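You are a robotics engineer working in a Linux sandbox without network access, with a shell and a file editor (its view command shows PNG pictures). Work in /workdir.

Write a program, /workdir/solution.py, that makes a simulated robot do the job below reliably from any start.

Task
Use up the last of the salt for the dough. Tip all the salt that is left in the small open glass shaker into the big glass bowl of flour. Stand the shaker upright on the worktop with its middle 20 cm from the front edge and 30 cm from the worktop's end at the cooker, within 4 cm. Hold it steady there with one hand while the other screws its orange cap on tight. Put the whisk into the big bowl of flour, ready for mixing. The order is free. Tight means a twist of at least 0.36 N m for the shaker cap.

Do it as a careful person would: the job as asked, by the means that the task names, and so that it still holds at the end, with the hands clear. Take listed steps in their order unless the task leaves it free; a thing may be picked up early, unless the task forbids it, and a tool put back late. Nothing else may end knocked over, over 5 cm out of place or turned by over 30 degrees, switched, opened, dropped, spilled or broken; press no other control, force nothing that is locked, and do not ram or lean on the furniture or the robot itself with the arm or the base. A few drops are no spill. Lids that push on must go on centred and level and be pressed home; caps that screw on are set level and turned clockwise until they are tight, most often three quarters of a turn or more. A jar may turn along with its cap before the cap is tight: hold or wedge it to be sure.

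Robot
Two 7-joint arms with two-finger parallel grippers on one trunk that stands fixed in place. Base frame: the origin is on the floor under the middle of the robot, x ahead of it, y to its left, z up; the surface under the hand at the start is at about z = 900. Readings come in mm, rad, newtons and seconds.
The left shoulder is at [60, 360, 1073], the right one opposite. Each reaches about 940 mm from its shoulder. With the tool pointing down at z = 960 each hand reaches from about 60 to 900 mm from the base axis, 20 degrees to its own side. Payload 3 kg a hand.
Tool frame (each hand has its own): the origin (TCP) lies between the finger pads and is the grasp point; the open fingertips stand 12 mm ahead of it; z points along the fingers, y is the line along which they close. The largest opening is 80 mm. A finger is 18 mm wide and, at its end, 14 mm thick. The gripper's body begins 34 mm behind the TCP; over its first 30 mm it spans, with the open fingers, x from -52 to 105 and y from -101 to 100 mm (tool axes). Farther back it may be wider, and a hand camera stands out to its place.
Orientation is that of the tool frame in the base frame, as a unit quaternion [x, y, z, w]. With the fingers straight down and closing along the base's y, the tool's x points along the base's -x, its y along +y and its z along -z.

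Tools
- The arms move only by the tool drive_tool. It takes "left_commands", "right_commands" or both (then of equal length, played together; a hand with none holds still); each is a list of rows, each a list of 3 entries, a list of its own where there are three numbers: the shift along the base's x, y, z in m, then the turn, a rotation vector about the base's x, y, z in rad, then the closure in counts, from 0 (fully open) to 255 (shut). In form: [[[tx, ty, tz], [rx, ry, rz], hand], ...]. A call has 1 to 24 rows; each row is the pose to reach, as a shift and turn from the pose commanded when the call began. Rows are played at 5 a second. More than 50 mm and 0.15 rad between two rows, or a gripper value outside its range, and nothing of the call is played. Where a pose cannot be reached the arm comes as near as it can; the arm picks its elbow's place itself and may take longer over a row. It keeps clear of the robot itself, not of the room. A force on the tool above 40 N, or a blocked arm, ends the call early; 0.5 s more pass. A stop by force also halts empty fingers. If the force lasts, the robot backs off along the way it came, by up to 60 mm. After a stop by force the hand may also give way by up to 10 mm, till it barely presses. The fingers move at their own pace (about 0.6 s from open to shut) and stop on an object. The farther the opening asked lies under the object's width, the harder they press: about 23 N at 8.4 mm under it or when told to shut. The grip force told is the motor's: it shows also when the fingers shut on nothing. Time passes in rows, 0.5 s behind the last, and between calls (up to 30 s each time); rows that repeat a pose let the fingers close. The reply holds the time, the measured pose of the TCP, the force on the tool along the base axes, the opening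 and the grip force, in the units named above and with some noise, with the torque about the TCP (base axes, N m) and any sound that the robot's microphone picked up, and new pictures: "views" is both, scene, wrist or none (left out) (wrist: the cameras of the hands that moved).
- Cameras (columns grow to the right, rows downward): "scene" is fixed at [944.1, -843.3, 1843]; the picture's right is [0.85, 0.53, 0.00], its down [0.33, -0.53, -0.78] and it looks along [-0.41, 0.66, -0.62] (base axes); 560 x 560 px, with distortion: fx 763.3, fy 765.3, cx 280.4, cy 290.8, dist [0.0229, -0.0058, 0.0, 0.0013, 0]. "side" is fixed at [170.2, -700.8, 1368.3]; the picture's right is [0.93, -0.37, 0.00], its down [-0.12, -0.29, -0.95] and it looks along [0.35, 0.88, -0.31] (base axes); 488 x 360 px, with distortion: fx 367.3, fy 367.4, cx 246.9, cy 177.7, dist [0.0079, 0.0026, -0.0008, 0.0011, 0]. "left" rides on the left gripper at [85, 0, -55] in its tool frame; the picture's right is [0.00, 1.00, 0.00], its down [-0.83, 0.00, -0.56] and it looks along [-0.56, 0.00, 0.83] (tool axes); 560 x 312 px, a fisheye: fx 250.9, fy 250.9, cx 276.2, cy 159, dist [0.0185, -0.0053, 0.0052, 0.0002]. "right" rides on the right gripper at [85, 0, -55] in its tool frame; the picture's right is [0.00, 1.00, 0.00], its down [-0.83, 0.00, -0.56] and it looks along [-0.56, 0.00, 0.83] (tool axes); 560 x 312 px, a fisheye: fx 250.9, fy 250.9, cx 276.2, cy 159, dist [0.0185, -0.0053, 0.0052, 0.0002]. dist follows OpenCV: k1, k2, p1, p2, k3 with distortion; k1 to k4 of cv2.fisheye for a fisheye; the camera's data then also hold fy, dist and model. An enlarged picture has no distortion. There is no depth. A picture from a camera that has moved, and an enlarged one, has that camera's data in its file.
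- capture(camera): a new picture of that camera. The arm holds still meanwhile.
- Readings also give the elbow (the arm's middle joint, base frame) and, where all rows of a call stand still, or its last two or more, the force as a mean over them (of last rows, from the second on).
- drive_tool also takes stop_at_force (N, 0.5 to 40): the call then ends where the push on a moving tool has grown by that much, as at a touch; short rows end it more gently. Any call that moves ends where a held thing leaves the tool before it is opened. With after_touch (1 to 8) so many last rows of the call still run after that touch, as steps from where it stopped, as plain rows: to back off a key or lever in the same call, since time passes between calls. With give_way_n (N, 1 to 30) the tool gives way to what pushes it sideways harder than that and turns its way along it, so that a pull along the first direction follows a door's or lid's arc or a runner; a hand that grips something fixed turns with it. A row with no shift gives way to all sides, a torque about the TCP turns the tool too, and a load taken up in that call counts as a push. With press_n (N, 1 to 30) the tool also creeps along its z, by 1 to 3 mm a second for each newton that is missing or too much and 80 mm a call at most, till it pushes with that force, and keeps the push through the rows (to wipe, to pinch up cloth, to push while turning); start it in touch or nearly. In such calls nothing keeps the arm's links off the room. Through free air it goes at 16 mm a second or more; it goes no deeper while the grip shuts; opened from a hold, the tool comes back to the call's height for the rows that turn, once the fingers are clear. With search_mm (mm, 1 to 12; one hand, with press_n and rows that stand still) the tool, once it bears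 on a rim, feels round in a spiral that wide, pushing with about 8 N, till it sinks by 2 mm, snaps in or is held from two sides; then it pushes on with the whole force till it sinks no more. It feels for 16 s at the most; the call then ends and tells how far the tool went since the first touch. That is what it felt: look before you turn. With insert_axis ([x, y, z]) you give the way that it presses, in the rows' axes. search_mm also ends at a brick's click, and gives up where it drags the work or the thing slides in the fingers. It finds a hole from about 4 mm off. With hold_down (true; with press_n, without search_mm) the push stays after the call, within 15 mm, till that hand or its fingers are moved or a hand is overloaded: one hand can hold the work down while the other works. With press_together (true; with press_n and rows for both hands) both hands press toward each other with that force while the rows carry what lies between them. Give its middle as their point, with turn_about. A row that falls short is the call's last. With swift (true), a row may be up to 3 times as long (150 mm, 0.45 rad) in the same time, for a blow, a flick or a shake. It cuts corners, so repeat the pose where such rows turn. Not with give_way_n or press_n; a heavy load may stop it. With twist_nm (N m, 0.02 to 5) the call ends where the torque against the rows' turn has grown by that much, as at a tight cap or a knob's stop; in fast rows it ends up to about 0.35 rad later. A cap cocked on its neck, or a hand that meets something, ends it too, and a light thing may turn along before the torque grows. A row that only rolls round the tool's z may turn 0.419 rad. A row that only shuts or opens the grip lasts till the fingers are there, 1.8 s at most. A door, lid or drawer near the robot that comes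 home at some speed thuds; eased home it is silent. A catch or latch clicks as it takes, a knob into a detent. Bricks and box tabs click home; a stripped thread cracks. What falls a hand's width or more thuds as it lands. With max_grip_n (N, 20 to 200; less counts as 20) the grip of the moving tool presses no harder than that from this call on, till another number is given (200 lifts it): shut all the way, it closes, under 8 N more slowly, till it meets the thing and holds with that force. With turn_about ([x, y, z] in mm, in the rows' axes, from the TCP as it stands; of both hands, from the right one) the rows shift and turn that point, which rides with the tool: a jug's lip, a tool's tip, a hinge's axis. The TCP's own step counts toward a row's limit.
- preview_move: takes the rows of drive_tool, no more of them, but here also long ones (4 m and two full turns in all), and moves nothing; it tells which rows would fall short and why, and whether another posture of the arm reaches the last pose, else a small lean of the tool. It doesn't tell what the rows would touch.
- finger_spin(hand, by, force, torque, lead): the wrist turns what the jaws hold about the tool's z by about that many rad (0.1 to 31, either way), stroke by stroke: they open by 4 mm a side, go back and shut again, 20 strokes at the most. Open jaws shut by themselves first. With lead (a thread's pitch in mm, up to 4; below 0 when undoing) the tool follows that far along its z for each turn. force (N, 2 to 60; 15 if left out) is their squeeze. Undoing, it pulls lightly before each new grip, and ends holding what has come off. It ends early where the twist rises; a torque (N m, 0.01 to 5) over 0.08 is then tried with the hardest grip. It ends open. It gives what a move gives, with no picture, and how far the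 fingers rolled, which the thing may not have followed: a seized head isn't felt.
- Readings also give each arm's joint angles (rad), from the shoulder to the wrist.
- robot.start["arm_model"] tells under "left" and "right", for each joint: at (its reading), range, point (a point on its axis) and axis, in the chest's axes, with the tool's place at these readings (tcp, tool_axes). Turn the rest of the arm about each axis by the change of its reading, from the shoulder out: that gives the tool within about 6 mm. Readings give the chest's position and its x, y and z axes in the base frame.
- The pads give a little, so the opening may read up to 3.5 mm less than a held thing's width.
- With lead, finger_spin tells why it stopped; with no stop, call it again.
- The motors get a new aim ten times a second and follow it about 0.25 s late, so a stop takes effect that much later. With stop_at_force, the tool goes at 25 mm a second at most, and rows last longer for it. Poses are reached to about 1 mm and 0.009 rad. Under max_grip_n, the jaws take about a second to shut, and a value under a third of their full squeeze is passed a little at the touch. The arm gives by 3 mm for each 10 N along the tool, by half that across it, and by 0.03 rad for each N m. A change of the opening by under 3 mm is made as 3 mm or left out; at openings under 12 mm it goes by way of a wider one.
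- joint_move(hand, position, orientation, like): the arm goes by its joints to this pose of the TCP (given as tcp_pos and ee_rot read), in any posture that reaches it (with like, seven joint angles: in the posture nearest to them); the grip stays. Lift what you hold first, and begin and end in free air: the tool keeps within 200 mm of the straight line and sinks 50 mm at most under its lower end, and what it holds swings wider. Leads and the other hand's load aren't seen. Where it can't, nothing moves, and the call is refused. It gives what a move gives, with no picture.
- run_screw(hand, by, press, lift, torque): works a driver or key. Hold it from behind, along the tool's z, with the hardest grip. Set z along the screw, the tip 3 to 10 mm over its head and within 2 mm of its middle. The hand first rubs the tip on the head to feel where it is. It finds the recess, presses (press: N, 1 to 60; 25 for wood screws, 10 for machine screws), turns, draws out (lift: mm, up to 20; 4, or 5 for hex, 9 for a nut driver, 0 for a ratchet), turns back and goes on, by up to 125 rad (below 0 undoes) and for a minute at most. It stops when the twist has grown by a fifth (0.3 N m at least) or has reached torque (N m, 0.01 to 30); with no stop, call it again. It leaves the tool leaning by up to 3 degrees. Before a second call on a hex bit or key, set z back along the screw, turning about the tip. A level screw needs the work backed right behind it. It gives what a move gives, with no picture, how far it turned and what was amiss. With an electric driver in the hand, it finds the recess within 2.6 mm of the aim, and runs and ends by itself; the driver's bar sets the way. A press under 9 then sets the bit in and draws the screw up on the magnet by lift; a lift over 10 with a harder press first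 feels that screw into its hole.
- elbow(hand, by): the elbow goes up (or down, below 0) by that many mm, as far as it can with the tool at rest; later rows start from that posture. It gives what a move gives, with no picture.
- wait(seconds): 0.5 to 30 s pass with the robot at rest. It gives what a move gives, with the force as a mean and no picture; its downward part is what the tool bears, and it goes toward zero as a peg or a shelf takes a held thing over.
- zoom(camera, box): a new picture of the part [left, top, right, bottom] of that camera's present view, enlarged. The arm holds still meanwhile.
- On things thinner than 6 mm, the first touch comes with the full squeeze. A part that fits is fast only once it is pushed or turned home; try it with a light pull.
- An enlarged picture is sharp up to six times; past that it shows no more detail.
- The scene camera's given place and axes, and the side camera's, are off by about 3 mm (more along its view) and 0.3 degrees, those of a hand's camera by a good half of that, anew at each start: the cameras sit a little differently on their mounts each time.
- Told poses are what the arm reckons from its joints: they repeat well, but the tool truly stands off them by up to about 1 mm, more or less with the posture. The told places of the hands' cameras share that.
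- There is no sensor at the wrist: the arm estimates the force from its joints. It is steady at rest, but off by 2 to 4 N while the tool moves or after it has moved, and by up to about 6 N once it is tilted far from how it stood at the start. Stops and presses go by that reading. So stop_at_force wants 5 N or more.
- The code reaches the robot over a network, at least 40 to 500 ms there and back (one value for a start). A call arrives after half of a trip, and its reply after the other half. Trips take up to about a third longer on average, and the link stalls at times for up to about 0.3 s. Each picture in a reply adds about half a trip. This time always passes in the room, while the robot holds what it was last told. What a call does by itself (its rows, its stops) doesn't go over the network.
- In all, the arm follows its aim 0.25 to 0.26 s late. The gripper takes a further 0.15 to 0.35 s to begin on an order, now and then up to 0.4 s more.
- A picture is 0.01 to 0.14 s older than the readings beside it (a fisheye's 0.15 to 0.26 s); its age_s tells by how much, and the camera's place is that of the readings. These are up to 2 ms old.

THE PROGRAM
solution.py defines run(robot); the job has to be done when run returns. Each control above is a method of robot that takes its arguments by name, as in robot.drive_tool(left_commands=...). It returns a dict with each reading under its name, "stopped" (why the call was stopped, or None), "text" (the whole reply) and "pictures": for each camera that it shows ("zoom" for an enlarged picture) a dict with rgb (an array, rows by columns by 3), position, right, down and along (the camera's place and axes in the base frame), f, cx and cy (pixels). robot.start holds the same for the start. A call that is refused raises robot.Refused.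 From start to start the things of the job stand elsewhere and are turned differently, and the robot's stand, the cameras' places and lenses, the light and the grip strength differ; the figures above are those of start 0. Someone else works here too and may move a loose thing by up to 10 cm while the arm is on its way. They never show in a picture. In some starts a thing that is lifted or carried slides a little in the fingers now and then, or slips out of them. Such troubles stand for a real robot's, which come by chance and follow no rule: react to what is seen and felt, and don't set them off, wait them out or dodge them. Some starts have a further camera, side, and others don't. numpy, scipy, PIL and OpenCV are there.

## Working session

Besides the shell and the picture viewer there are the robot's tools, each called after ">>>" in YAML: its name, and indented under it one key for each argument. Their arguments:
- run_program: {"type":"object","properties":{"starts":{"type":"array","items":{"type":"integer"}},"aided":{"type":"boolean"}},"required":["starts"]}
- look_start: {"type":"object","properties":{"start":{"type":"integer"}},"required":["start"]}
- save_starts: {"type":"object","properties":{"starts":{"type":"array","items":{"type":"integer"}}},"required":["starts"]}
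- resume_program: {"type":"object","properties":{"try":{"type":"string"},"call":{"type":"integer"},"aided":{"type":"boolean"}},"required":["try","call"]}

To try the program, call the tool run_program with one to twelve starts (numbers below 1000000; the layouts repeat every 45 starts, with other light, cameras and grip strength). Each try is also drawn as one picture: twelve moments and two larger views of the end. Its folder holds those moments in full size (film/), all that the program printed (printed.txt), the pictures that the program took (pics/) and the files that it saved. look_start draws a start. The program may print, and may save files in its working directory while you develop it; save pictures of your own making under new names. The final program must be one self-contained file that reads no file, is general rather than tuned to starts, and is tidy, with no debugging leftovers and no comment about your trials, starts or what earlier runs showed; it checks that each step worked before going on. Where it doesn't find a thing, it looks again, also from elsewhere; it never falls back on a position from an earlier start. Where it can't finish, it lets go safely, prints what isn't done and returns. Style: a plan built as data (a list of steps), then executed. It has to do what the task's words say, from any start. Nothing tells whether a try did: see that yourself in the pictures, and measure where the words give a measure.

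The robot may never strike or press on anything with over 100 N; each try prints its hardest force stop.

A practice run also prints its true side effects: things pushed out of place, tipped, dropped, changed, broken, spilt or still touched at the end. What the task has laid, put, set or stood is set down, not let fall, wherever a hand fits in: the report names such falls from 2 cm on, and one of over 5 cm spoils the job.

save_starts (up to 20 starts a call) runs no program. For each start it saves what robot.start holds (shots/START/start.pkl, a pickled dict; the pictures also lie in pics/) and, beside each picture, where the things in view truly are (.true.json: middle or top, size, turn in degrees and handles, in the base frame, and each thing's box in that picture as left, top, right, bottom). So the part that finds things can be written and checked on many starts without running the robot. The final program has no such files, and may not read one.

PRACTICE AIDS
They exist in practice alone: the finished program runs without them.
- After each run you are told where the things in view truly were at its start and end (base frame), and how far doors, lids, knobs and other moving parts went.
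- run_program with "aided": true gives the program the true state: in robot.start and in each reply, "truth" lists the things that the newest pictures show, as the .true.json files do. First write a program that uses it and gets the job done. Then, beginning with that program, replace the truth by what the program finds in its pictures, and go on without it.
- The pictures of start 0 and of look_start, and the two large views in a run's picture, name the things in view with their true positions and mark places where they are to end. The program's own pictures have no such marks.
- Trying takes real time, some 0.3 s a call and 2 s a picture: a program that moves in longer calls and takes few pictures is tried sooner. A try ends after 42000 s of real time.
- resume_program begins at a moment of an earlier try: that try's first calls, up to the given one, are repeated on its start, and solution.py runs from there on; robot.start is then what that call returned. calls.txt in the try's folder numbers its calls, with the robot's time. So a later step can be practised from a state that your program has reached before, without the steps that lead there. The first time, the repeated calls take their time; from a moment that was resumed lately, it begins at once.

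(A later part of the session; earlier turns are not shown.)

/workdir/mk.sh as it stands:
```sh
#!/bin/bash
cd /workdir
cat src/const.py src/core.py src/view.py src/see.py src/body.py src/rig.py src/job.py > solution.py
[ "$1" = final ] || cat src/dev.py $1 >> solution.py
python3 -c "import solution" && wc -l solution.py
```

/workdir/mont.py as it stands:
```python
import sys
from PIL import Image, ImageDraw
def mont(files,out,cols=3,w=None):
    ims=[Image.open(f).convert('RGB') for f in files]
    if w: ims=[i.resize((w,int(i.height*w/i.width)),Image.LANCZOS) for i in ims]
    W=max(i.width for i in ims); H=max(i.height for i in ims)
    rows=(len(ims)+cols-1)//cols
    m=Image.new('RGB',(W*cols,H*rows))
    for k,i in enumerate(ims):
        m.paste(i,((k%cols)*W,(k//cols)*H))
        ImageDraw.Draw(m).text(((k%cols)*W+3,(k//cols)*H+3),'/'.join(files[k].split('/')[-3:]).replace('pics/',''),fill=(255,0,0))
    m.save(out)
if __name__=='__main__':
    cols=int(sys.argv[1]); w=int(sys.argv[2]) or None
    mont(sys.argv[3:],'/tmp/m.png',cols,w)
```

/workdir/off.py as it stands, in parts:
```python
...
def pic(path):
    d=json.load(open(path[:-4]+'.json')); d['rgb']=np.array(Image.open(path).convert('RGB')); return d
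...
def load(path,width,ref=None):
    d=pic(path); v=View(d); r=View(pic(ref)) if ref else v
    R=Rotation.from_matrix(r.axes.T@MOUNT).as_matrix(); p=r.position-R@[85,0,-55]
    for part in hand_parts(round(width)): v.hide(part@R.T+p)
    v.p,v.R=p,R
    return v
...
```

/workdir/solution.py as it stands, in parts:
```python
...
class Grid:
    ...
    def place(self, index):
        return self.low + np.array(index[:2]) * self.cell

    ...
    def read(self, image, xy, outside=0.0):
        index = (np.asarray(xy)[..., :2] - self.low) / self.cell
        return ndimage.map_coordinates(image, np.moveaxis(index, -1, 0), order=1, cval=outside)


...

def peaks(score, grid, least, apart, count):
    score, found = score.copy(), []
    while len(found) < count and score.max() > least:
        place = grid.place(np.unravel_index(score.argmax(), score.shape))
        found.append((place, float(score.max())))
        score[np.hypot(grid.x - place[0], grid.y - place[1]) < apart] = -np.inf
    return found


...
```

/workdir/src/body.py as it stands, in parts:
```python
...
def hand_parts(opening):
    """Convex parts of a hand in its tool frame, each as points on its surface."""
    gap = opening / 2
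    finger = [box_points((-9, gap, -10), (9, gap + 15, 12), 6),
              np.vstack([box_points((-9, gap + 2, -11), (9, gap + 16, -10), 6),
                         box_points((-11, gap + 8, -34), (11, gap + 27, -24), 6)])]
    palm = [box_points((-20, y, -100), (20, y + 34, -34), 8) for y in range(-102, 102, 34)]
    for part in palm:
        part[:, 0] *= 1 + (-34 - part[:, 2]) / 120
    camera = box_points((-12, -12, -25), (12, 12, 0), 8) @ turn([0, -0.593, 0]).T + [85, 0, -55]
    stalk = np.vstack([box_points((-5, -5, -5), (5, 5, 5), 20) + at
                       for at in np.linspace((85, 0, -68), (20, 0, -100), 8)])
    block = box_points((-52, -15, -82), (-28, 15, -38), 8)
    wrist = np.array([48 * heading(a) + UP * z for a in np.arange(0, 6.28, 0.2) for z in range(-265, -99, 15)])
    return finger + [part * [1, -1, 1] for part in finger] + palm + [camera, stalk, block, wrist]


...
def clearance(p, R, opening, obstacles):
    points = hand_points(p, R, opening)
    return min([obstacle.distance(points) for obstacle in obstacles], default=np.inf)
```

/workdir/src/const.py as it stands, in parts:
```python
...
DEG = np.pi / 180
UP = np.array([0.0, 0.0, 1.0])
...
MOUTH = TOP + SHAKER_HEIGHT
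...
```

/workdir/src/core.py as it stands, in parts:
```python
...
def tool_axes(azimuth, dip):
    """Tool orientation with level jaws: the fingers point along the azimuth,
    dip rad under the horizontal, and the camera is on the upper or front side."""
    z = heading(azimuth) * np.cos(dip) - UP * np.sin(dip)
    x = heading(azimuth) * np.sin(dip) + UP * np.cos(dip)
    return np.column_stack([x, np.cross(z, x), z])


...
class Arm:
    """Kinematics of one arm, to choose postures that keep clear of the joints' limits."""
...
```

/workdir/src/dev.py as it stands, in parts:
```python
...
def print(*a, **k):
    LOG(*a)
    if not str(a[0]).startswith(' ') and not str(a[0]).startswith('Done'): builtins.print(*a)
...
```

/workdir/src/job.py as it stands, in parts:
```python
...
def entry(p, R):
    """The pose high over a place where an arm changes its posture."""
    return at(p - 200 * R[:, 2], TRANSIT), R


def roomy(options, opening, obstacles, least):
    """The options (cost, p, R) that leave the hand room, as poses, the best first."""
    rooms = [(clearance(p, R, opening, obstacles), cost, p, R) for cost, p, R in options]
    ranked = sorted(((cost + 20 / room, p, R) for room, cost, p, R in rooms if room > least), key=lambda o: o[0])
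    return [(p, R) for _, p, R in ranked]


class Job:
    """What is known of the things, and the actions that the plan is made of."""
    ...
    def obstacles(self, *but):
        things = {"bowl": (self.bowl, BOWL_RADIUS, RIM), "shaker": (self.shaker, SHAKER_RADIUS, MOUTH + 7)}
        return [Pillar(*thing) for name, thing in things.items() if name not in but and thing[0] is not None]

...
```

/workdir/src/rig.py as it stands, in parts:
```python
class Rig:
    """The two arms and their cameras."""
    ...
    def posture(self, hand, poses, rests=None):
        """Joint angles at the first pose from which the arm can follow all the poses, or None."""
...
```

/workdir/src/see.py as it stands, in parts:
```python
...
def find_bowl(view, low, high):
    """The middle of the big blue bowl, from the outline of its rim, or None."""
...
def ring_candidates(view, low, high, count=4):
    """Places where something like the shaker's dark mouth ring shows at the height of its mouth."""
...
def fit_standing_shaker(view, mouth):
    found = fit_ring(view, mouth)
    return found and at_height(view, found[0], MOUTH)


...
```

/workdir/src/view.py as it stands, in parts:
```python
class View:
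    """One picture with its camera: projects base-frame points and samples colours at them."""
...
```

```bash
cd /workdir && sed -n 930,1371p solution.py
```

```text
            for height in heights:
                rig.move(hand, p + UP * height, R)
                before, seen = seen, sight(hand, seen)
                if seen is None:
                    break
                swing = (seen.azimuth - before.azimuth + np.pi) % (2 * np.pi) - np.pi
                if apart(seen.point, before.point) > 15 or abs(swing) > 0.2:
                    break
                p, R = seen.point + turn(UP * swing) @ (p - before.point), turn(UP * swing) @ R
            else:
                self.release(hand, opening)
                rig.travel(hand, [(p + UP * (heights[-1] - 10), R), (p, R)], step=5, stop_at_force=7)
                self.close_on(hand, what, width)
                return hand
            near = before.point
        raise Trouble(f"the {what} does not stay where it is seen")

    def close_on(self, hand, what, width, force=200):
        if abs(self.rig.grip(hand, 0, max_grip_n=force) - width) > 5:
            raise Trouble(f"the fingers did not close on the {what}")
        self.holds[hand] = Hold(what, *self.rig.pose(hand), self.rig.width(hand))

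    def check_hold(self, hand):
        hold = self.holds[hand]
        if abs(self.rig.width(hand) - hold.width) > 3:
            raise Trouble(f"the {hold.what} has slipped in the fingers")

    def carry(self, hand, waypoints, step=22.0, swing=0.1):
        self.rig.travel(hand, waypoints, step, swing)
        self.check_hold(hand)

    def release(self, hand, opening=None):
        """Open the fingers, by default as far as they were before they closed."""
        self.openings[hand] = opening or self.openings[hand]
        self.rig.grip(hand, self.openings[hand])
        self.holds.pop(hand, None)

    def set_down(self, hand, p):
        """Lower what the hand holds until it stands; the hand is then at p, unless the thing has slid."""
        rig = self.rig
        for _ in range(4):
            before = rig.pose(hand)[0][2]
            if before < p[2] + 6 or not rig.feel(hand, p + UP * 4, 5, step=5):
                rig.feel(hand, p - UP * 6, 5, step=1.5)
            height = rig.pose(hand)[0][2]
            if height < p[2] + 8 or height > before - 2:
                return

    def round_the_bowl(self, start, end):
        """Points on a way between two places that keeps a carried shaker and the fingers off the bowl."""
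        least = min(BOWL_RADIUS + 65, apart(start, self.bowl), apart(end, self.bowl))
        middle = at(self.bowl, end[2])
        return [middle + unit(p - middle) * max(least, apart(p, middle)) for p in np.linspace(start, end, 7)[1:]]

    # The worktop and the bowl

    def survey(self):
        self.corner, azimuth = self.search("worktop's corner", self.sight_corner, (500, -300))
        self.place = self.corner + PLACE_FROM_FRONT * heading(azimuth) + PLACE_FROM_END * heading(azimuth + np.pi / 2)
        self.search("bowl", self.sight_bowl, PARKED["left"].point)

    def stand_point(self):
        """Where to stand the shaker: in its place, a little to the side away from the bowl if that is close."""
        shift = np.clip(BOWL_RADIUS + 110 - apart(self.place, self.bowl), 0, 15)
        return self.place + unit(self.place - self.bowl) * shift

    # The shaker

    def plan_shaker_pick(self, seen):
        options = []
        for dip in np.array([90, 70, 55]) * DEG:
            z = MOUTH - (28 - 18 * np.cos(dip)) / np.sin(dip)
            options += [(np.cos(dip) + 0.2 * np.cos(azimuth - 2.5), at(seen.point, z), tool_axes(azimuth, dip))
                        for azimuth in np.arange(-180, 180, 15) * DEG]
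        return self.choose("shaker", ("right", "left"), options, 70, self.obstacles("shaker"))

    def bring_shaker(self):
        """Move the shaker to its place, where there is room to take it from the side."""
        rig = self.rig
        if self.cap_is_on or (self.shaker is not None and apart(self.shaker, self.stand_point()) < 12):
            return
        near = self.corner + [320, 380, 0] if self.shaker is None else self.shaker
        hand = self.pick("shaker", self.sight_shaker, near, self.plan_shaker_pick, 70, SHAKER_GRIP, (130, 55))
        self.watch_bowl()
        p, R = rig.pose(hand)
        target = at(self.stand_point(), p[2])
        options = [(abs(swing), target, turn(UP * swing) @ R) for swing in np.arange(-165, 166, 15) * DEG]
        swing = turn_between(R, self.carry_pose(hand, options, 70, self.obstacles("shaker"))[1])
        self.carry(hand, [(p + UP * 40, R)], step=15)
        way = self.round_the_bowl(p + UP * 40, target + UP * 40)
        rig.travel(hand, [(q, turn(swing * (k + 1) / len(way)) @ R) for k, q in enumerate(way)], step=22, swing=0.1)
        self.set_down(hand, target)
        self.release(hand)
        self.shaker = at(target, MOUTH)
        rig.move(hand, target + UP * 110)

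    def hold_shaker(self, height=57.0, dip=4 * DEG):
        """Close the holding hand round the standing shaker from the side."""
        rig = self.rig
        options = [(abs(azimuth - 100) / 30, at(self.shaker, TOP + height), tool_axes(azimuth * DEG, dip))
                   for azimuth in range(60, 106, 5)]
        _, p, R, _ = grasp = self.choose("shaker", [HOLDER], options, 80, self.obstacles("shaker"), SIDE_REST)
        back = -75 * unit(at(R[:, 2], 0))
        self.enter(grasp)
        self.release(HOLDER, 80)
        rig.move(HOLDER, p + back + UP * 100, R)
        sight = self.sight_capped_shaker if self.cap_is_on else self.sight_shaker
        seen = sight(HOLDER, Sighting(self.shaker))
        if seen is None or apart(seen.point, p) > 15:
            raise Trouble("the shaker is no longer in its place")
        p = at(seen.point, p[2])
        rig.move(HOLDER, p + back + UP * 25, R)
        rig.travel(HOLDER, [(p + back, R), (p, R)], step=5, stop_at_force=9)
        self.close_on(HOLDER, "shaker", SHAKER_GRIP)

    def ring_in_hand(self, middle, axis):
        """The middle and the axis of the shaker's mouth in the holding hand's frame, from a guess at them."""
        p, R = self.rig.pose(HOLDER)
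        view = self.rig.zoom(HOLDER, p + R @ middle, 40)
        for slide in (0, 8, 16):
            found = fit_ring(view, p + R @ (middle - slide * axis), R @ axis, R[:, 1])
            if found is not None:
                return (found[0] - p) @ R, found[1] @ R
        raise Trouble("the shaker is not seen in the hand")

    def lift_shaker(self):
        self.hold_shaker(63.0, 8 * DEG)
        p, R = self.rig.pose(HOLDER)
        self.held_ring = self.ring_in_hand((at(p, MOUTH) - p) @ R, UP @ R)
        self.carry(HOLDER, [(at(p, POUR_HEIGHT), R)])
        mouth, axis = self.ring_in_hand(*self.held_ring)
        if np.linalg.norm(mouth - self.held_ring[0]) > 12 or axis @ self.held_ring[1] < np.cos(12 * DEG):
            raise Trouble("the shaker has slid in the fingers")

    def tipping_poses(self):
        """Poses that roll the shaker over sideways with its mouth above the middle of the bowl."""
        for azimuth in np.array([75, 60, 90, 45]) * DEG:
            R = tool_axes(azimuth, 4 * DEG)
            over = at(self.bowl - 32 * heading(azimuth + np.pi / 2), POUR_HEIGHT)
            poses = [(over, turn(-R[:, 2] * roll * DEG) @ R) for roll in (0, 85, 170)]
            if self.rig.arms[HOLDER].follows(self.rig.joints(HOLDER), poses):
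                return poses
        raise Trouble("the hand cannot tip the shaker over the bowl")

    def pour(self):
        for _ in range(3):
            bowl, poses = self.bowl, self.tipping_poses()
            self.carry(HOLDER, poses[:1])
            if self.sight_bowl(CAPPER) is not None and apart(self.bowl, bowl) < 20:
                break
        else:
            raise Trouble("the bowl is not seen under the shaker")
        self.rig.travel(HOLDER, poses[1:], swing=0.08)
        self.rig.call("wait", seconds=1.5)
        self.carry(HOLDER, poses[1::-1], swing=0.14)

    def stand_shaker(self):
        hold = self.holds[HOLDER]
        self.carry(HOLDER, [(at(self.stand_point(), POUR_HEIGHT), hold.R)])
        mouth, axis = self.ring_in_hand(*self.held_ring)
        R = turn(np.cross(hold.R @ axis, hold.R @ self.held_ring[1])) @ hold.R
        target = at(self.stand_point(), hold.p[2]) + hold.R @ self.held_ring[0] - R @ mouth
        self.carry(HOLDER, [(at(target, POUR_HEIGHT), R), (target + UP * 30, R)])
        self.set_down(HOLDER, target)
        self.release(HOLDER)
        self.shaker = at(self.stand_point(), MOUTH)
        self.withdraw_holder()

    def withdraw_holder(self):
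        p, R = self.rig.pose(HOLDER)
        back = -75 * unit(at(R[:, 2], 0))
        self.rig.travel(HOLDER, [(p + UP * 2 + back, R), (p + back + UP * 100, R)], step=20)

    def check_empty(self):
        if self.sight_shaker(HOLDER, Sighting(self.shaker)) is None:
            raise Trouble("the shaker is not standing where it was put")
        if graininess(self.rig.zoom(HOLDER, at(self.shaker, TOP + 20), 35), self.shaker) > 2.0:
            raise Trouble("there is still salt in the shaker")

    # The cap

    def plan_cap_pick(self, seen):
        options = [(slant / 8 + abs(azimuth - 20) / 90, at(seen.point, TOP + 15 + slant / 15),
                    tool_axes(azimuth * DEG, (90 - slant) * DEG))
                   for slant in (25, 30, 35, 40) for azimuth in range(-60, 116, 5)]
        return self.choose("cap", [CAPPER], options, 58, self.obstacles())

    def cap_in_hand(self, top, axis, may_tilt):
        """The middle of the cap's top and its axis in the capping hand's frame, from a guess at them."""
        p, R = self.rig.pose(CAPPER)
        view = self.rig.zoom(CAPPER, p, 38)
        found = fit_cap(view, p + R @ top, R @ axis, R[:, 1] if may_tilt else None)
        if found is None:
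            raise Trouble("the cap is not seen in the hand")
        return (found[0] - p) @ R, found[1] @ R

    def take_cap(self):
        if self.cap_is_on:
            return
        self.pick("cap", self.sight_cap, self.place - [100, 0, 0], self.plan_cap_pick, 58, CAP_GRIP, (140, 45))
        p, R = self.rig.pose(CAPPER)
        self.held_cap = self.cap_in_hand((at(p, TOP + CAP_HEIGHT) - p) @ R, UP @ R, False)
        aside = self.shaker + 130 * heading(155 * DEG)
        self.carry(CAPPER, [(at(p, RIM + 70), R)])
        self.carry(CAPPER, [(at(aside, RIM + 70), swung_to(R, -55 * DEG))], swing=0.13)

    def screw_obstacles(self):
        return self.obstacles("shaker") + [OtherHand(*self.rig.pose(HOLDER), self.rig.width(HOLDER))]

    def aim_cap(self):
        """Look at the held cap and the mouth from just beside it: the hand's pose with the cap level on the rim."""
        rig, hold = self.rig, self.holds[CAPPER]
        seated = at(self.shaker, hold.p[2] + SHAKER_HEIGHT - CAP_OVERLAP)
        options = [(abs(azimuth + 55) / 10, seated, swung_to(hold.R, azimuth * DEG)) for azimuth in range(-100, -20, 5)]
        _, R = self.carry_pose(CAPPER, options, SCREW_OPENING, self.screw_obstacles())
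        peek = at(self.shaker - 48 * unit(at(R[:, 2], 0)), MOUTH + 45)
        self.carry(CAPPER, [(at(peek, rig.pose(CAPPER)[0][2]), R), (peek, R), (peek, R)])
        top, axis = self.cap_in_hand(*self.held_cap, True)
        mouth = fit_mouth(rig.zoom(CAPPER, self.shaker, 32), self.shaker)
        if mouth is None:
            raise Trouble("the shaker's mouth is not seen from the capping hand")
        self.shaker = mouth
        R = rig.pose(CAPPER)[1]
        tilt = np.cross(R @ axis, UP)
        if np.linalg.norm(tilt) > 8 * DEG or np.linalg.norm(top - self.held_cap[0]) > 8:
            raise Trouble("the cap has slid in the fingers")
        if np.linalg.norm(tilt) > 3 * DEG:
            R = turn(tilt) @ R
        slide = (hold.R @ self.held_cap[0] - R @ top)[2]
        return at(self.shaker - R @ (top - axis * CAP_HEIGHT), hold.p[2] + SHAKER_HEIGHT + slide), R

    def set_cap(self):
        rig = self.rig
        if self.cap_is_on:
            return self.return_to_cap()
        on_rim, R = self.aim_cap()
        seated = on_rim - UP * CAP_OVERLAP
        self.carry(CAPPER, [(at(on_rim, rig.pose(CAPPER)[0][2]), R), (on_rim + UP * 7, R)], step=12)
        rig.move(CAPPER, on_rim + UP * 6, R)
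        rig.feel(CAPPER, seated - UP * 0.5, 5, step=1.5)
        if rig.pose(CAPPER)[0][2] > seated[2] + 5:
            rig.play(CAPPER, [rig.pose(CAPPER)] * 6, press_n=8, search_mm=4, insert_axis=[0, 0, -1])
        if rig.pose(CAPPER)[0][2] > seated[2] + 5:
            raise Trouble("the cap did not go down over the neck")
        self.cap_is_on = True
        ahead = unit(at(R[:, 2], 0))
        by_capper = rig.pose(CAPPER)[0] + ((self.shaker - on_rim) @ ahead) * ahead
        self.shaker = at((by_capper + rig.pose(HOLDER)[0]) / 2, MOUTH)
        self.release(CAPPER, SCREW_OPENING)

    def sight_capped_shaker(self, hand, expected):
        found = self.sight_cap(hand, Sighting(at(expected.point, CAPPED_TOP)), CAPPED_TOP)
        if found is not None:
            self.shaker = at(found.point, MOUTH)
        return found

    def return_to_cap(self):
        """Bring the open capping hand down round the cap that already sits on the held shaker."""
        p = at(self.rig.pose(HOLDER)[0], MOUTH + 2)
        options = [(0, p, tool_axes(azimuth * DEG, SCREW_DIP)) for azimuth in range(-80, -30, 5)]
        grasp = self.choose("cap", [CAPPER], options, SCREW_OPENING, self.screw_obstacles())
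        self.enter(grasp)
        self.release(CAPPER, SCREW_OPENING)
        self.rig.travel(CAPPER, [(p + UP * 130, grasp.R), (p + UP * 30, grasp.R)])
        self.rig.move(CAPPER, p, step=5, stop_at_force=7)
        self.shaker = at(p, MOUTH)

    def stroke_range(self, p):
        """The widest span of azimuths through which the capping hand can turn on the cap."""
        arm, obstacles, q, runs = self.rig.arms[CAPPER], self.screw_obstacles(), self.rig.joints(CAPPER), [[]]
        for azimuth in np.arange(-10, -100, -3) * DEG:
            R = tool_axes(azimuth, SCREW_DIP)
            if clearance(p, R, SCREW_OPENING, obstacles) > 3.5 and arm.follows(q, [(p, R)]):
                runs[-1].append(azimuth)
            else:
                runs.append([])
        run = max(runs, key=len)
        if len(run) < 6:
            raise Trouble("there is no room to turn the cap")
        return run[0], max(run[-1], run[0] - 48 * DEG)

    def stroke(self, p, first, last, swing, **options):
        """Grip the cap, turn it between two azimuths and let go. Returns whether it was stopped on the way,
        and the twist that both wrists bore at its end."""
        rig = self.rig
        rig.move(CAPPER, p, tool_axes(first, SCREW_DIP), step=10, swing=0.14)
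        self.close_on(CAPPER, "cap", CAP_GRIP, force=25)
        stopped = rig.play(CAPPER, rig.line(CAPPER, [(p, tool_axes(last, SCREW_DIP))], 10, swing), **options)
        loaded = rig.twist(CAPPER) - rig.twist(HOLDER)
        self.release(CAPPER)
        return bool(stopped), (loaded - rig.twist(CAPPER) + rig.twist(HOLDER)) / 2

    def screw_cap(self):
        """Turn the cap stroke by stroke; once it resists, short strokes tighten it and measure the twist."""
        p = at(self.shaker, MOUTH + 2)
        first, last = self.stroke_range(p)
        snug = False
        for _ in range(int(4 * np.pi / (first - last))):
            if snug:
                stopped, twist = self.stroke(p, first, first - 17 * DEG, 0.04)
                if twist > TIGHT_NM + TWIST_MARGIN:
                    return
            else:
                stopped, twist = self.stroke(p, first, last, 0.08, twist_nm=0.55)
            snug = stopped or twist > 0.25
        raise Trouble("the cap does not come tight")

    def leave_shaker(self):
        rig = self.rig
        rig.move(CAPPER, rig.pose(CAPPER)[0] + UP * 110, step=20)
        self.release(CAPPER, 80)
        self.release(HOLDER)
        self.withdraw_holder()
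        self.park(HOLDER)

    def check_cap(self):
        seen = self.sight_capped_shaker(CAPPER, Sighting(self.shaker))
        if seen is None or apart(seen.point, self.place) > PLACE_TOLERANCE - 8:
            raise Trouble("the capped shaker is not seen in its place")

    # The whisk

    def plan_whisk_pick(self, seen):
        options = [(cost + abs(shift) / 8 + abs(skew) / 3, at(seen.point + shift * heading(seen.azimuth), TOP + 15),
                    tool_axes(seen.azimuth + flip + skew * DEG, 90 * DEG))
                   for cost, flip in ((0, np.pi), (2, 0))
                   for shift in (0, 15, 30, -15) for skew in (0, 12, -12, 24, -24)]
        return self.choose("whisk", [WHISKER], options, 55, self.obstacles())

    def take_whisk(self):
        self.pick("whisk", self.sight_whisk, PARKED[WHISKER].point, self.plan_whisk_pick, 55, WHISK_GRIP, (220, 90))

    def lift_whisk(self):
        """Lift the whisk and see that it has not turned; a second look, lower down, has the worktop behind it."""
        p, gripped = self.holds[WHISKER].p, self.rig.look(WHISKER)
        for height in (RIM + 70, TOP + 105):
            self.carry(WHISKER, [(at(p, height), None)])
            if kept_outline(gripped, self.rig.look(WHISKER)) > 0.5:
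                return self.carry(WHISKER, [(at(p, RIM + 70), None)])
        raise Trouble("the whisk has turned in the fingers")

    def lay_whisk(self):
        """Lay the whisk with its wires in the flour and its handle on the rim."""
        rig, hand = self.rig, WHISKER
        _, p, R, _ = self.holds[hand]
        lying = R[:, 0] * np.sign(R[:, 0] @ heading(self.whisk.azimuth))
        inward = (p - self.whisk.point) @ lying
        reach, height = 100 - inward * np.cos(WHISK_TILT), RIM + 6 - inward * np.sin(WHISK_TILT)
        tilted = turn(np.cross(UP, lying) * WHISK_TILT) @ R
        options = [(-np.cos(azimuth + 110 * DEG), at(self.bowl - reach * heading(azimuth), height),
                    turn(UP * (azimuth - np.arctan2(lying[1], lying[0]))) @ tilted)
                   for azimuth in np.arange(-180, 180, 10) * DEG]
        end, tilted = self.carry_pose(hand, options, 45, self.obstacles("bowl"))
        way = unit(at(self.bowl - end, 0))
        level = turn(-np.cross(UP, way) * WHISK_TILT) @ tilted
        self.carry(hand, [(at(end - 60 * way, RIM + 100), level)], step=25)
        self.search("bowl", self.sight_bowl, PARKED[HOLDER].point)
        end = at(self.bowl - reach * way, height)
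        self.carry(hand, [(at(end, RIM + 100), level), (end + UP * 40, tilted)], step=15, swing=0.08)
        rig.feel(hand, end, 5)
        self.release(hand, 45)
        p, R = rig.pose(hand)
        rig.move(hand, p - 70 * R[:, 2], step=20)

    def check_whisk(self):
        def sight(hand, _):
            return True if handle_in_bowl(self.rig.look(hand), self.bowl) > 0.65 else None

        self.search("whisk's handle on the bowl's rim", sight, self.bowl + [0, 250, 0])

    # Giving up

    def bring_back(self, hand):
        """Take what the hand carries back over the place where it was picked up; with nothing lifted, it leaves."""
        here, hold = self.rig.pose(hand)[0], self.holds.get(hand)
        if hold is None or self.rig.width(hand) < 10 or np.linalg.norm(here - hold.p) < 5:
            self.leave(hand)
        elif apart(here, hold.p) > 10:
            high = max(here[2], RIM + 150)
            upright = [(at(here, high), hold.R)] if hold.what == "shaker" else []
            way = [(at(here, high), None)] + upright + [(at(hold.p, high), None)]
            self.rig.play(hand, self.rig.line(hand, way, 22, 0.1))

    def put_back(self, hand):
        if hand in self.holds:
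            here, hold = self.rig.pose(hand)[0], self.holds[hand]
            if self.rig.width(hand) > 10:
                self.rig.move(hand, at(hold.p, min(here[2], RIM + 70)), hold.R, step=22)
                self.set_down(hand, hold.p)
            self.leave(hand)

    def leave(self, hand):
        self.release(hand)
        p, R = self.rig.pose(hand)
        if R[2, 2] > -0.5 and p[2] < RIM + 30:
            self.withdraw_holder()
        self.park(hand)

    def let_go(self):
        """Put back whatever is held and take the hands away, the upper one first."""
        for action, hand in ((self.bring_back, CAPPER), (self.bring_back, HOLDER),
                             (self.put_back, HOLDER), (self.put_back, CAPPER)):
            try:
                action(hand)
            except Trouble as trouble:
                print(f"While letting go: {trouble}.")


Step = namedtuple("Step", "goal needs actions")
SURVEY = Step("find the worktop's corner and the bowl", None, [Job.survey])
SALT = Step("tip the salt into the bowl", SURVEY,
            [Job.bring_shaker, Job.lift_shaker, Job.pour, Job.stand_shaker, Job.check_empty])
CAP = Step("stand the shaker in its place and screw its cap on", SALT,
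           [Job.bring_shaker, Job.take_cap, Job.hold_shaker, Job.set_cap, Job.screw_cap, Job.leave_shaker,
            Job.check_cap])
WHISK = Step("put the whisk into the bowl", SURVEY, [Job.take_whisk, Job.lift_whisk, Job.lay_whisk, Job.check_whisk])
PLAN = [SURVEY, SALT, CAP, WHISK]


def attempt(job, step, tries=8):
    """Carry out a step. After trouble, or a fit that breaks down, put things back and begin it again."""
    for setbacks in range(tries):
        job.setbacks = setbacks
        try:
            if job.holds:
                raise Trouble("a hand is not free")
            for action in step.actions:
                action(job)
            return True
        except (Trouble, ValueError) as trouble:
            print(f"While trying to {step.goal}: {trouble}.")
            job.let_go()
    return False


def run(robot):
    job, done = Job(robot), []
    for step in PLAN:
        if (step.needs is None or step.needs in done) and attempt(job, step):
            done.append(step)
    for step in PLAN:
        print(f"{'Done' if step in done else 'NOT done'}: {step.goal}.")
```

```bash
cd /workdir && python3 - <<'E'
import re
p='src/body.py'; s=open(p).read()
s=s.replace("""20) + at
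                       for at in np.linspace""","""20) + knot
                       for knot in np.linspace""")
open(p,'w').write(s)
import glob
for p in glob.glob('src/*.py'):
    s=open(p).read()
    if 'def peaks(' in s:
        s=s.replace("def peaks(score, grid, least, apart, count):","def peaks(score, grid, least, spacing, count):")
        s=s.replace("grid.y - place[1]) < apart] = -np.inf","grid.y - place[1]) < spacing] = -np.inf")
        open(p,'w').write(s); print(p)
E
./mk.sh final; grep -n "knot\|spacing" solution.py
python3 - <<'E'
import ast,re
s=open('/workdir/solution.py').read()
t=ast.parse(s)
names=[]
for n in ast.walk(t):
    if isinstance(n,(ast.FunctionDef,ast.ClassDef)): names.append(n.name)
for n in t.body:
    if isinstance(n,ast.Assign):
        for x in ast.walk(n.targets[0]):
            if isinstance(x,ast.Name): names.append(x.id)
print([n for n in names if len(re.findall(r'\b'+n+r'\b',s))<2])
E
```

```text
src/see.py
1371 solution.py
230:def peaks(score, grid, least, spacing, count):
235:        score[np.hypot(grid.x - place[0], grid.y - place[1]) < spacing] = -np.inf
570:def box_points(low, high, spacing=10.0):
571:    sides = [np.linspace(a, b, int((b - a) / spacing) + 2) for a, b in zip(low, high)]
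589:    stalk = np.vstack([box_points((-5, -5, -5), (5, 5, 5), 20) + knot
590:                       for knot in np.linspace((85, 0, -68), (20, 0, -100), 8)])
['WHISK_LENGTH']
```

>>> run_program:
  starts: [1358,2269,3177]
  aided: false

```text
start 1358: the program ran to its end; ended at 335 s after 157 calls; force stops 0; side effects: none; picture: runs/030_start1358/film.png
truly, at the start (base frame, mm): salt shaker middle [745.0, -157.0, 949.0], turned -145.0 degrees; glass mixing bowl middle [540.0, 70.0, 959.0], turned -90.0 degrees; worktop front top [475.0, 300.0, 900.0], turned -90.0 degrees; whisk middle [568.0, 471.0, 922.0], turned 80.0 degrees; shaker cap middle [430.0, -150.0, 911.0], turned -90.0 degrees; kitchen scale tare button middle [652.0, 145.0, 919.0], slid to -0.0 (shut 0.0, open 2.0); kitchen scale middle [735.0, 205.0, 909.0], turned -87.0 degrees
truly, at the end (base frame, mm): salt shaker middle [550.0, -166.0, 949.0], turned -154.0 degrees; glass mixing bowl middle [540.0, 70.0, 959.0], turned -90.0 degrees; worktop front top [475.0, 300.0, 900.0], turned -90.0 degrees; whisk middle [536.0, 92.0, 991.0], turned -91.0 degrees; shaker cap middle [550.0, -166.0, 991.0], turned -172.0 degrees
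truly, parts that move: kitchen scale tare button slides from 0 (shut) to 2 (open) mm: -0 at the start, -0 to -0 on the way, -0 at the end; top baking unit drawer slides from 0 (shut) to 475 (open) mm: 0 at the start, 0 to 0 on the way, 0 at the end; second baking unit drawer slides from 0 (shut) to 475 (open) mm: 0 at the start, 0 to 0 on the way, 0 at the end; cooker front left knob turns from 180 (shut) to 0 (open) degrees: 180 at the start, 180 to 180 on the way, 180 at the end
Done: find the worktop's corner and the bowl.
Done: tip the salt into the bowl.
Done: stand the shaker in its place and screw its cap on.
Done: put the whisk into the bowl.

start 2269: the program ran to its end; ended at 319 s after 160 calls; force stops 0; side effects: none; picture: runs/030_start2269/film.png
truly, at the start (base frame, mm): salt shaker middle [790.0, -110.0, 949.0], turned -39.0 degrees; glass mixing bowl middle [495.0, 100.0, 959.0], turned -11.0 degrees; worktop front top [525.0, 350.0, 900.0], turned -90.0 degrees; whisk middle [535.0, 530.0, 922.0], turned 43.0 degrees; shaker cap middle [480.0, -100.0, 911.0], turned -90.0 degrees
truly, at the end (base frame, mm): salt shaker middle [605.0, -117.0, 949.0], turned -37.0 degrees; glass mixing bowl middle [495.0, 100.0, 959.0], turned -11.0 degrees; worktop front top [525.0, 350.0, 900.0], turned -90.0 degrees; whisk middle [501.0, 121.0, 992.0], turned -112.0 degrees
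truly, parts that move: kitchen scale tare button slides from 0 (shut) to 2 (open) mm: -0 at the start, -0 to -0 on the way, -0 at the end; cooker front left knob turns from 180 (shut) to 0 (open) degrees: 180 at the start, 180 to 180 on the way, 180 at the end; top baking unit drawer slides from 0 (shut) to 475 (open) mm: 0 at the start, 0 to 0 on the way, 0 at the end; second baking unit drawer slides from 0 (shut) to 475 (open) mm: 0 at the start, 0 to 0 on the way, 0 at the end; right baking cupboard door turns from 0 (shut) to 108 (open) degrees: 0 at the start, 0 to 0 on the way, 0 at the end
Done: find the worktop's corner and the bowl.
Done: tip the salt into the bowl.
Done: stand the shaker in its place and screw its cap on.
Done: put the whisk into the bowl.

start 3177: the program ran to its end; ended at 347 s after 164 calls; force stops 0; side effects: none; picture: runs/030_start3177/film.png
truly, at the start (base frame, mm): salt shaker middle [770.0, -19.0, 949.0], turned 15.0 degrees; glass mixing bowl middle [590.0, 70.0, 959.0], turned -90.0 degrees; worktop front top [525.0, 300.0, 900.0], turned -90.0 degrees; whisk middle [511.0, 497.0, 922.0], turned -132.0 degrees; kitchen scale tare button middle [702.0, 145.0, 919.0], slid to -0.0 (shut 0.0, open 2.0); kitchen scale middle [785.0, 205.0, 909.0], turned -87.0 degrees; teaspoon middle [790.0, 350.0, 907.0], turned 2.0 degrees
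truly, at the end (base frame, mm): salt shaker middle [600.0, -170.0, 949.0], turned 53.0 degrees; glass mixing bowl middle [590.0, 70.0, 959.0], turned -90.0 degrees; worktop front top [525.0, 300.0, 900.0], turned -90.0 degrees; whisk middle [595.0, 92.0, 991.0], turned -110.0 degrees
truly, parts that move: kitchen scale tare button slides from 0 (shut) to 2 (open) mm: -0 at the start, -0 to -0 on the way, -0 at the end; top baking unit drawer slides from 0 (shut) to 475 (open) mm: 0 at the start, 0 to 0 on the way, 0 at the end; second baking unit drawer slides from 0 (shut) to 475 (open) mm: 0 at the start, 0 to 0 on the way, 0 at the end; cooker front left knob turns from 180 (shut) to 0 (open) degrees: 180 at the start, 180 to 180 on the way, 180 at the end
While trying to tip the salt into the bowl: no hand can get at the shaker.
Done: find the worktop's corner and the bowl.
Done: tip the salt into the bowl.
Done: stand the shaker in its place and screw its cap on.
Done: put the whisk into the bowl.
```

```bash
cd /workdir && cut -c1-170 runs/030_start3177/calls.txt | head -60; ls runs/030_start3177
```

```text
1 0.2 s capture
2 0.7 s capture
3 2.5 s drive_tool
4 4.3 s drive_tool
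5 4.6 s capture
6 7.0 s drive_tool
7 7.3 s capture
8 10.2 s drive_tool
9 10.5 s capture
10 11.9 s zoom
11 12.4 s capture
12 16.0 s drive_tool
13 17.4 s drive_tool
14 20.0 s drive_tool
15 22.2 s drive_tool
16 22.5 s capture
17 23.8 s zoom
18 24.4 s capture
19 28.9 s drive_tool
20 33.3 s joint_move
21 34.8 s drive_tool
22 36.6 s drive_tool
23 37.0 s zoom
24 38.8 s drive_tool
25 39.1 s zoom
26 41.2 s drive_tool
27 44.7 s drive_tool
28 46.6 s drive_tool
29 46.9 s capture
30 48.8 s drive_tool
31 52.9 s drive_tool
32 55.5 s drive_tool
33 57.5 s drive_tool
34 59.3 s drive_tool
35 61.1 s drive_tool
36 63.4 s drive_tool
37 70.3 s joint_move
38 72.1 s drive_tool
39 74.4 s drive_tool
40 74.8 s zoom
41 76.6 s drive_tool
42 82.0 s drive_tool
43 84.5 s drive_tool
44 84.8 s zoom
45 87.9 s drive_tool
46 88.2 s zoom
47 91.7 s drive_tool
48 92.0 s capture
49 97.9 s drive_tool
50 101.7 s drive_tool
51 104.1 s wait
52 109.6 s drive_tool
53 112.9 s drive_tool
54 113.2 s zoom
55 116.1 s drive_tool
56 118.3 s drive_tool
57 120.3 s drive_tool
58 122.2 s drive_tool
59 125.0 s drive_tool
60 125.4 s zoom
calls.txt
film
film.png
pics
printed.txt
solution.py
```

View /workdir/runs/030_start3177/film.png

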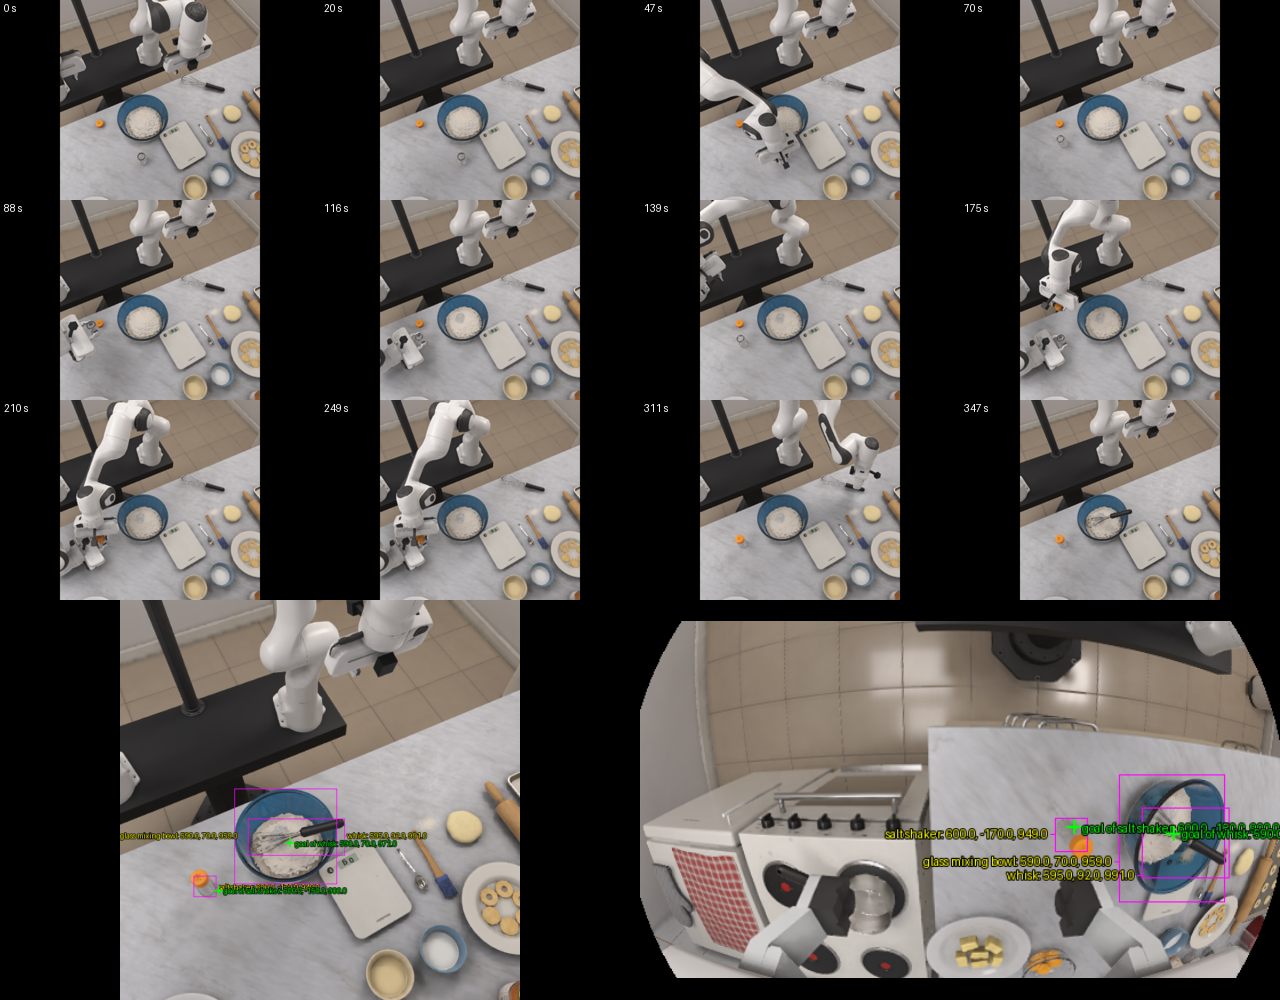

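```bash
cd /workdir && ls runs/030_start3177/pics | head -24; cat off.py | head -60; ls shots | head -50 | tr '\n' ' '
```

```text
000_left.json
000_left.png
000_right.json
000_right.png
000_scene.json
000_scene.png
000_side.json
000_side.png
001_left.json
001_left.png
002_right.json
002_right.png
005_right.json
005_right.png
008_left.json
008_left.png
010_right.json
010_right.png
011_zoom.json
011_zoom.png
012_left.json
012_left.png
019_left.json
019_left.png
import pickle,glob,json,time,re,sys,os
from PIL import Image
for f in ['const','core','view','see','body','rig']: exec(open(f'/workdir/src/{f}.py').read())
np.set_printoptions(precision=2,suppress=True,linewidth=220)
def pic(path):
    d=json.load(open(path[:-4]+'.json')); d['rgb']=np.array(Image.open(path).convert('RGB')); return d
MOUNT=np.array([[0,1,0],[-.829,0,-.559],[-.559,0,.829]])
def load(path,width,ref=None):
    d=pic(path); v=View(d); r=View(pic(ref)) if ref else v
    R=Rotation.from_matrix(r.axes.T@MOUNT).as_matrix(); p=r.position-R@[85,0,-55]
    for part in hand_parts(round(width)): v.hide(part@R.T+p)
    v.p,v.R=p,R
    return v
def tinted(v): return np.uint8(v.rgb*np.where(v.clear[...,None],1,[1,0.6,0.6]))
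def dots(im,v,P,c=(0,255,0)):
    for u in v.project(np.reshape(P,(-1,3)))[0]: cv2.circle(im,(int(round(u[0]*8)),int(round(u[1]*8))),8,c,-1,cv2.LINE_AA,3)
    return im
def saved(path):
    d=pickle.load(open(path,'rb')); v=View(d['picture']); v.d=d
    for h,(p,R) in d['poses'].items():
        for part in hand_parts(round(d['widths'][h])): v.hide(part@R.T+p)
    if 'clear' in d: v.clear=np.uint8(d['clear'])
    v.T={t['name']:t for t in d['truth'] or []}
    return v
0 1 10 11 12 13 14 15 16 17 18 19 2 20 21 22 23 24 25 26 27 28 29 3 4 5 6 7 8 9 
```

```bash
cd /workdir && cat > t_3177.py <<'E'
exec(open('off.py').read())
exec(open('src/job.py').read())
d='runs/030_start3177/pics/'
v=load(d+'010_right.png',80); print(v.p)
corner=np.array([400,-450,900.])
c=ring_candidates(v,corner-20,corner+[640,1400,0]); print(c)
z=View(pic(d+'011_zoom.png'))
for b in ring_candidates(z,c[0]-55,c[0]+55)[:2]: print(b,fit_standing_shaker(z,b))
vb=load(d+'008_left.png',80); print('bowl',find_bowl(vb,corner,corner+[500,1000,0]))
vb=load(d+'012_left.png',80); print('bowl',find_bowl(vb,corner,corner+[500,1000,0]))
vb=load(d+'019_left.png',80); print('bowl',find_bowl(vb,corner,corner+[500,1000,0]))
for f in sorted(glob.glob(d+'01[3-8]*.png')): print(f)
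E
python3 t_3177.py; python3 mont.py 2 560 runs/030_start3177/pics/010_right.png runs/030_start3177/pics/011_zoom.png
```

```text
[ 580.12 -110.18 1318.29]
[array([766., -20., 998.]), array([ 872., -294.,  998.]), array([655., -21., 998.]), array([666.,  82., 998.])]
[768. -19. 998.] [767.81 -18.91 998.  ]
bowl [585.81  68.   900.  ]
bowl [585.92  68.19 900.  ]
bowl [585.41  66.83 900.  ]
```

View /tmp/m.png

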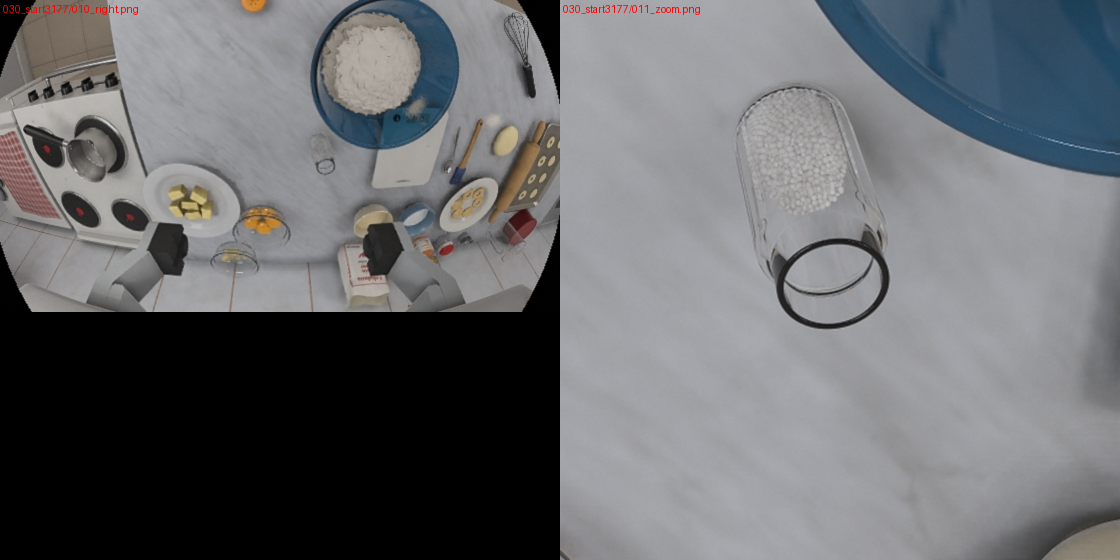

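```bash
cd /workdir && cat > t_plan.py <<'E'
exec(open('off.py').read())
exec(open('src/job.py').read())
st=pickle.load(open('shots/27/start.pkl','rb'))
class FR: pass
rig=Rig.__new__(Rig); rig.now=dict(st); rig.arms={h:Arm(st['arm_model'][h],st['chest position'],st['chest axes']) for h in('left','right')}
print(st['chest position'])
job=Job.__new__(Job); job.rig=rig; job.bowl=np.array([585.9,68.2,900]); job.shaker=None
def opts(pt):
    options=[]
    for dip in np.array([90,70,55])*DEG:
        z=MOUTH-(28-18*np.cos(dip))/np.sin(dip)
        options+=[(np.cos(dip)+0.2*np.cos(a-2.5),at(pt,z),tool_axes(a,dip)) for a in np.arange(-180,180,15)*DEG]
    return options
for pt in ([767.8,-18.9,998],[770,-19,998]):
    pt=np.array(pt)
    for p,R in roomy(opts(pt),70,job.obstacles('shaker'),4):
        res=[]
        for h in ('right','left'):
            res.append([rig.posture(h,ps) is not None for ps in ([entry(p,R),(p+UP*130,R),(p,R)],[entry(p,R)],[(p+UP*130,R)],[(p,R)])])
        print(round(np.degrees(np.arctan2(-R[0,1],R[1,1]))),round(np.degrees(np.arcsin(np.clip(-R[2,2],-1,1)))),round(clearance(p,R,70,job.obstacles('shaker')),1),np.int8(res).tolist())
    print()
    break
E
python3 t_plan.py
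```

```text
[0.1, -0.0, 1073.0]
150 90 18.6 [[0, 0, 0, 1], [0, 0, 0, 0]]
-180 90 18.1 [[0, 0, 0, 1], [0, 0, 0, 0]]
165 90 17.4 [[0, 0, 0, 1], [0, 0, 0, 0]]
135 90 17.2 [[0, 0, 0, 1], [0, 0, 0, 0]]
0 70 34.7 [[0, 0, 0, 0], [0, 0, 0, 0]]
-15 70 34.6 [[0, 0, 0, 0], [0, 0, 0, 0]]
-45 70 34.6 [[0, 0, 0, 0], [0, 0, 0, 0]]
-30 70 34.6 [[0, 0, 0, 0], [0, 0, 0, 0]]
-30 55 56.3 [[0, 0, 0, 0], [0, 0, 0, 0]]
-15 55 53.5 [[0, 0, 0, 0], [0, 0, 0, 0]]
-45 55 46.3 [[0, 0, 0, 0], [0, 0, 0, 0]]
-60 70 29.2 [[0, 0, 0, 1], [0, 0, 0, 0]]
0 55 41.2 [[0, 0, 0, 0], [0, 0, 0, 0]]
120 90 14.0 [[0, 0, 0, 1], [0, 0, 0, 0]]
-60 55 34.5 [[0, 0, 0, 0], [0, 0, 0, 0]]
15 55 28.5 [[0, 0, 0, 0], [0, 0, 0, 0]]
15 70 18.4 [[0, 0, 0, 0], [0, 0, 0, 0]]
-75 55 13.2 [[0, 0, 1, 1], [0, 0, 0, 0]]
```

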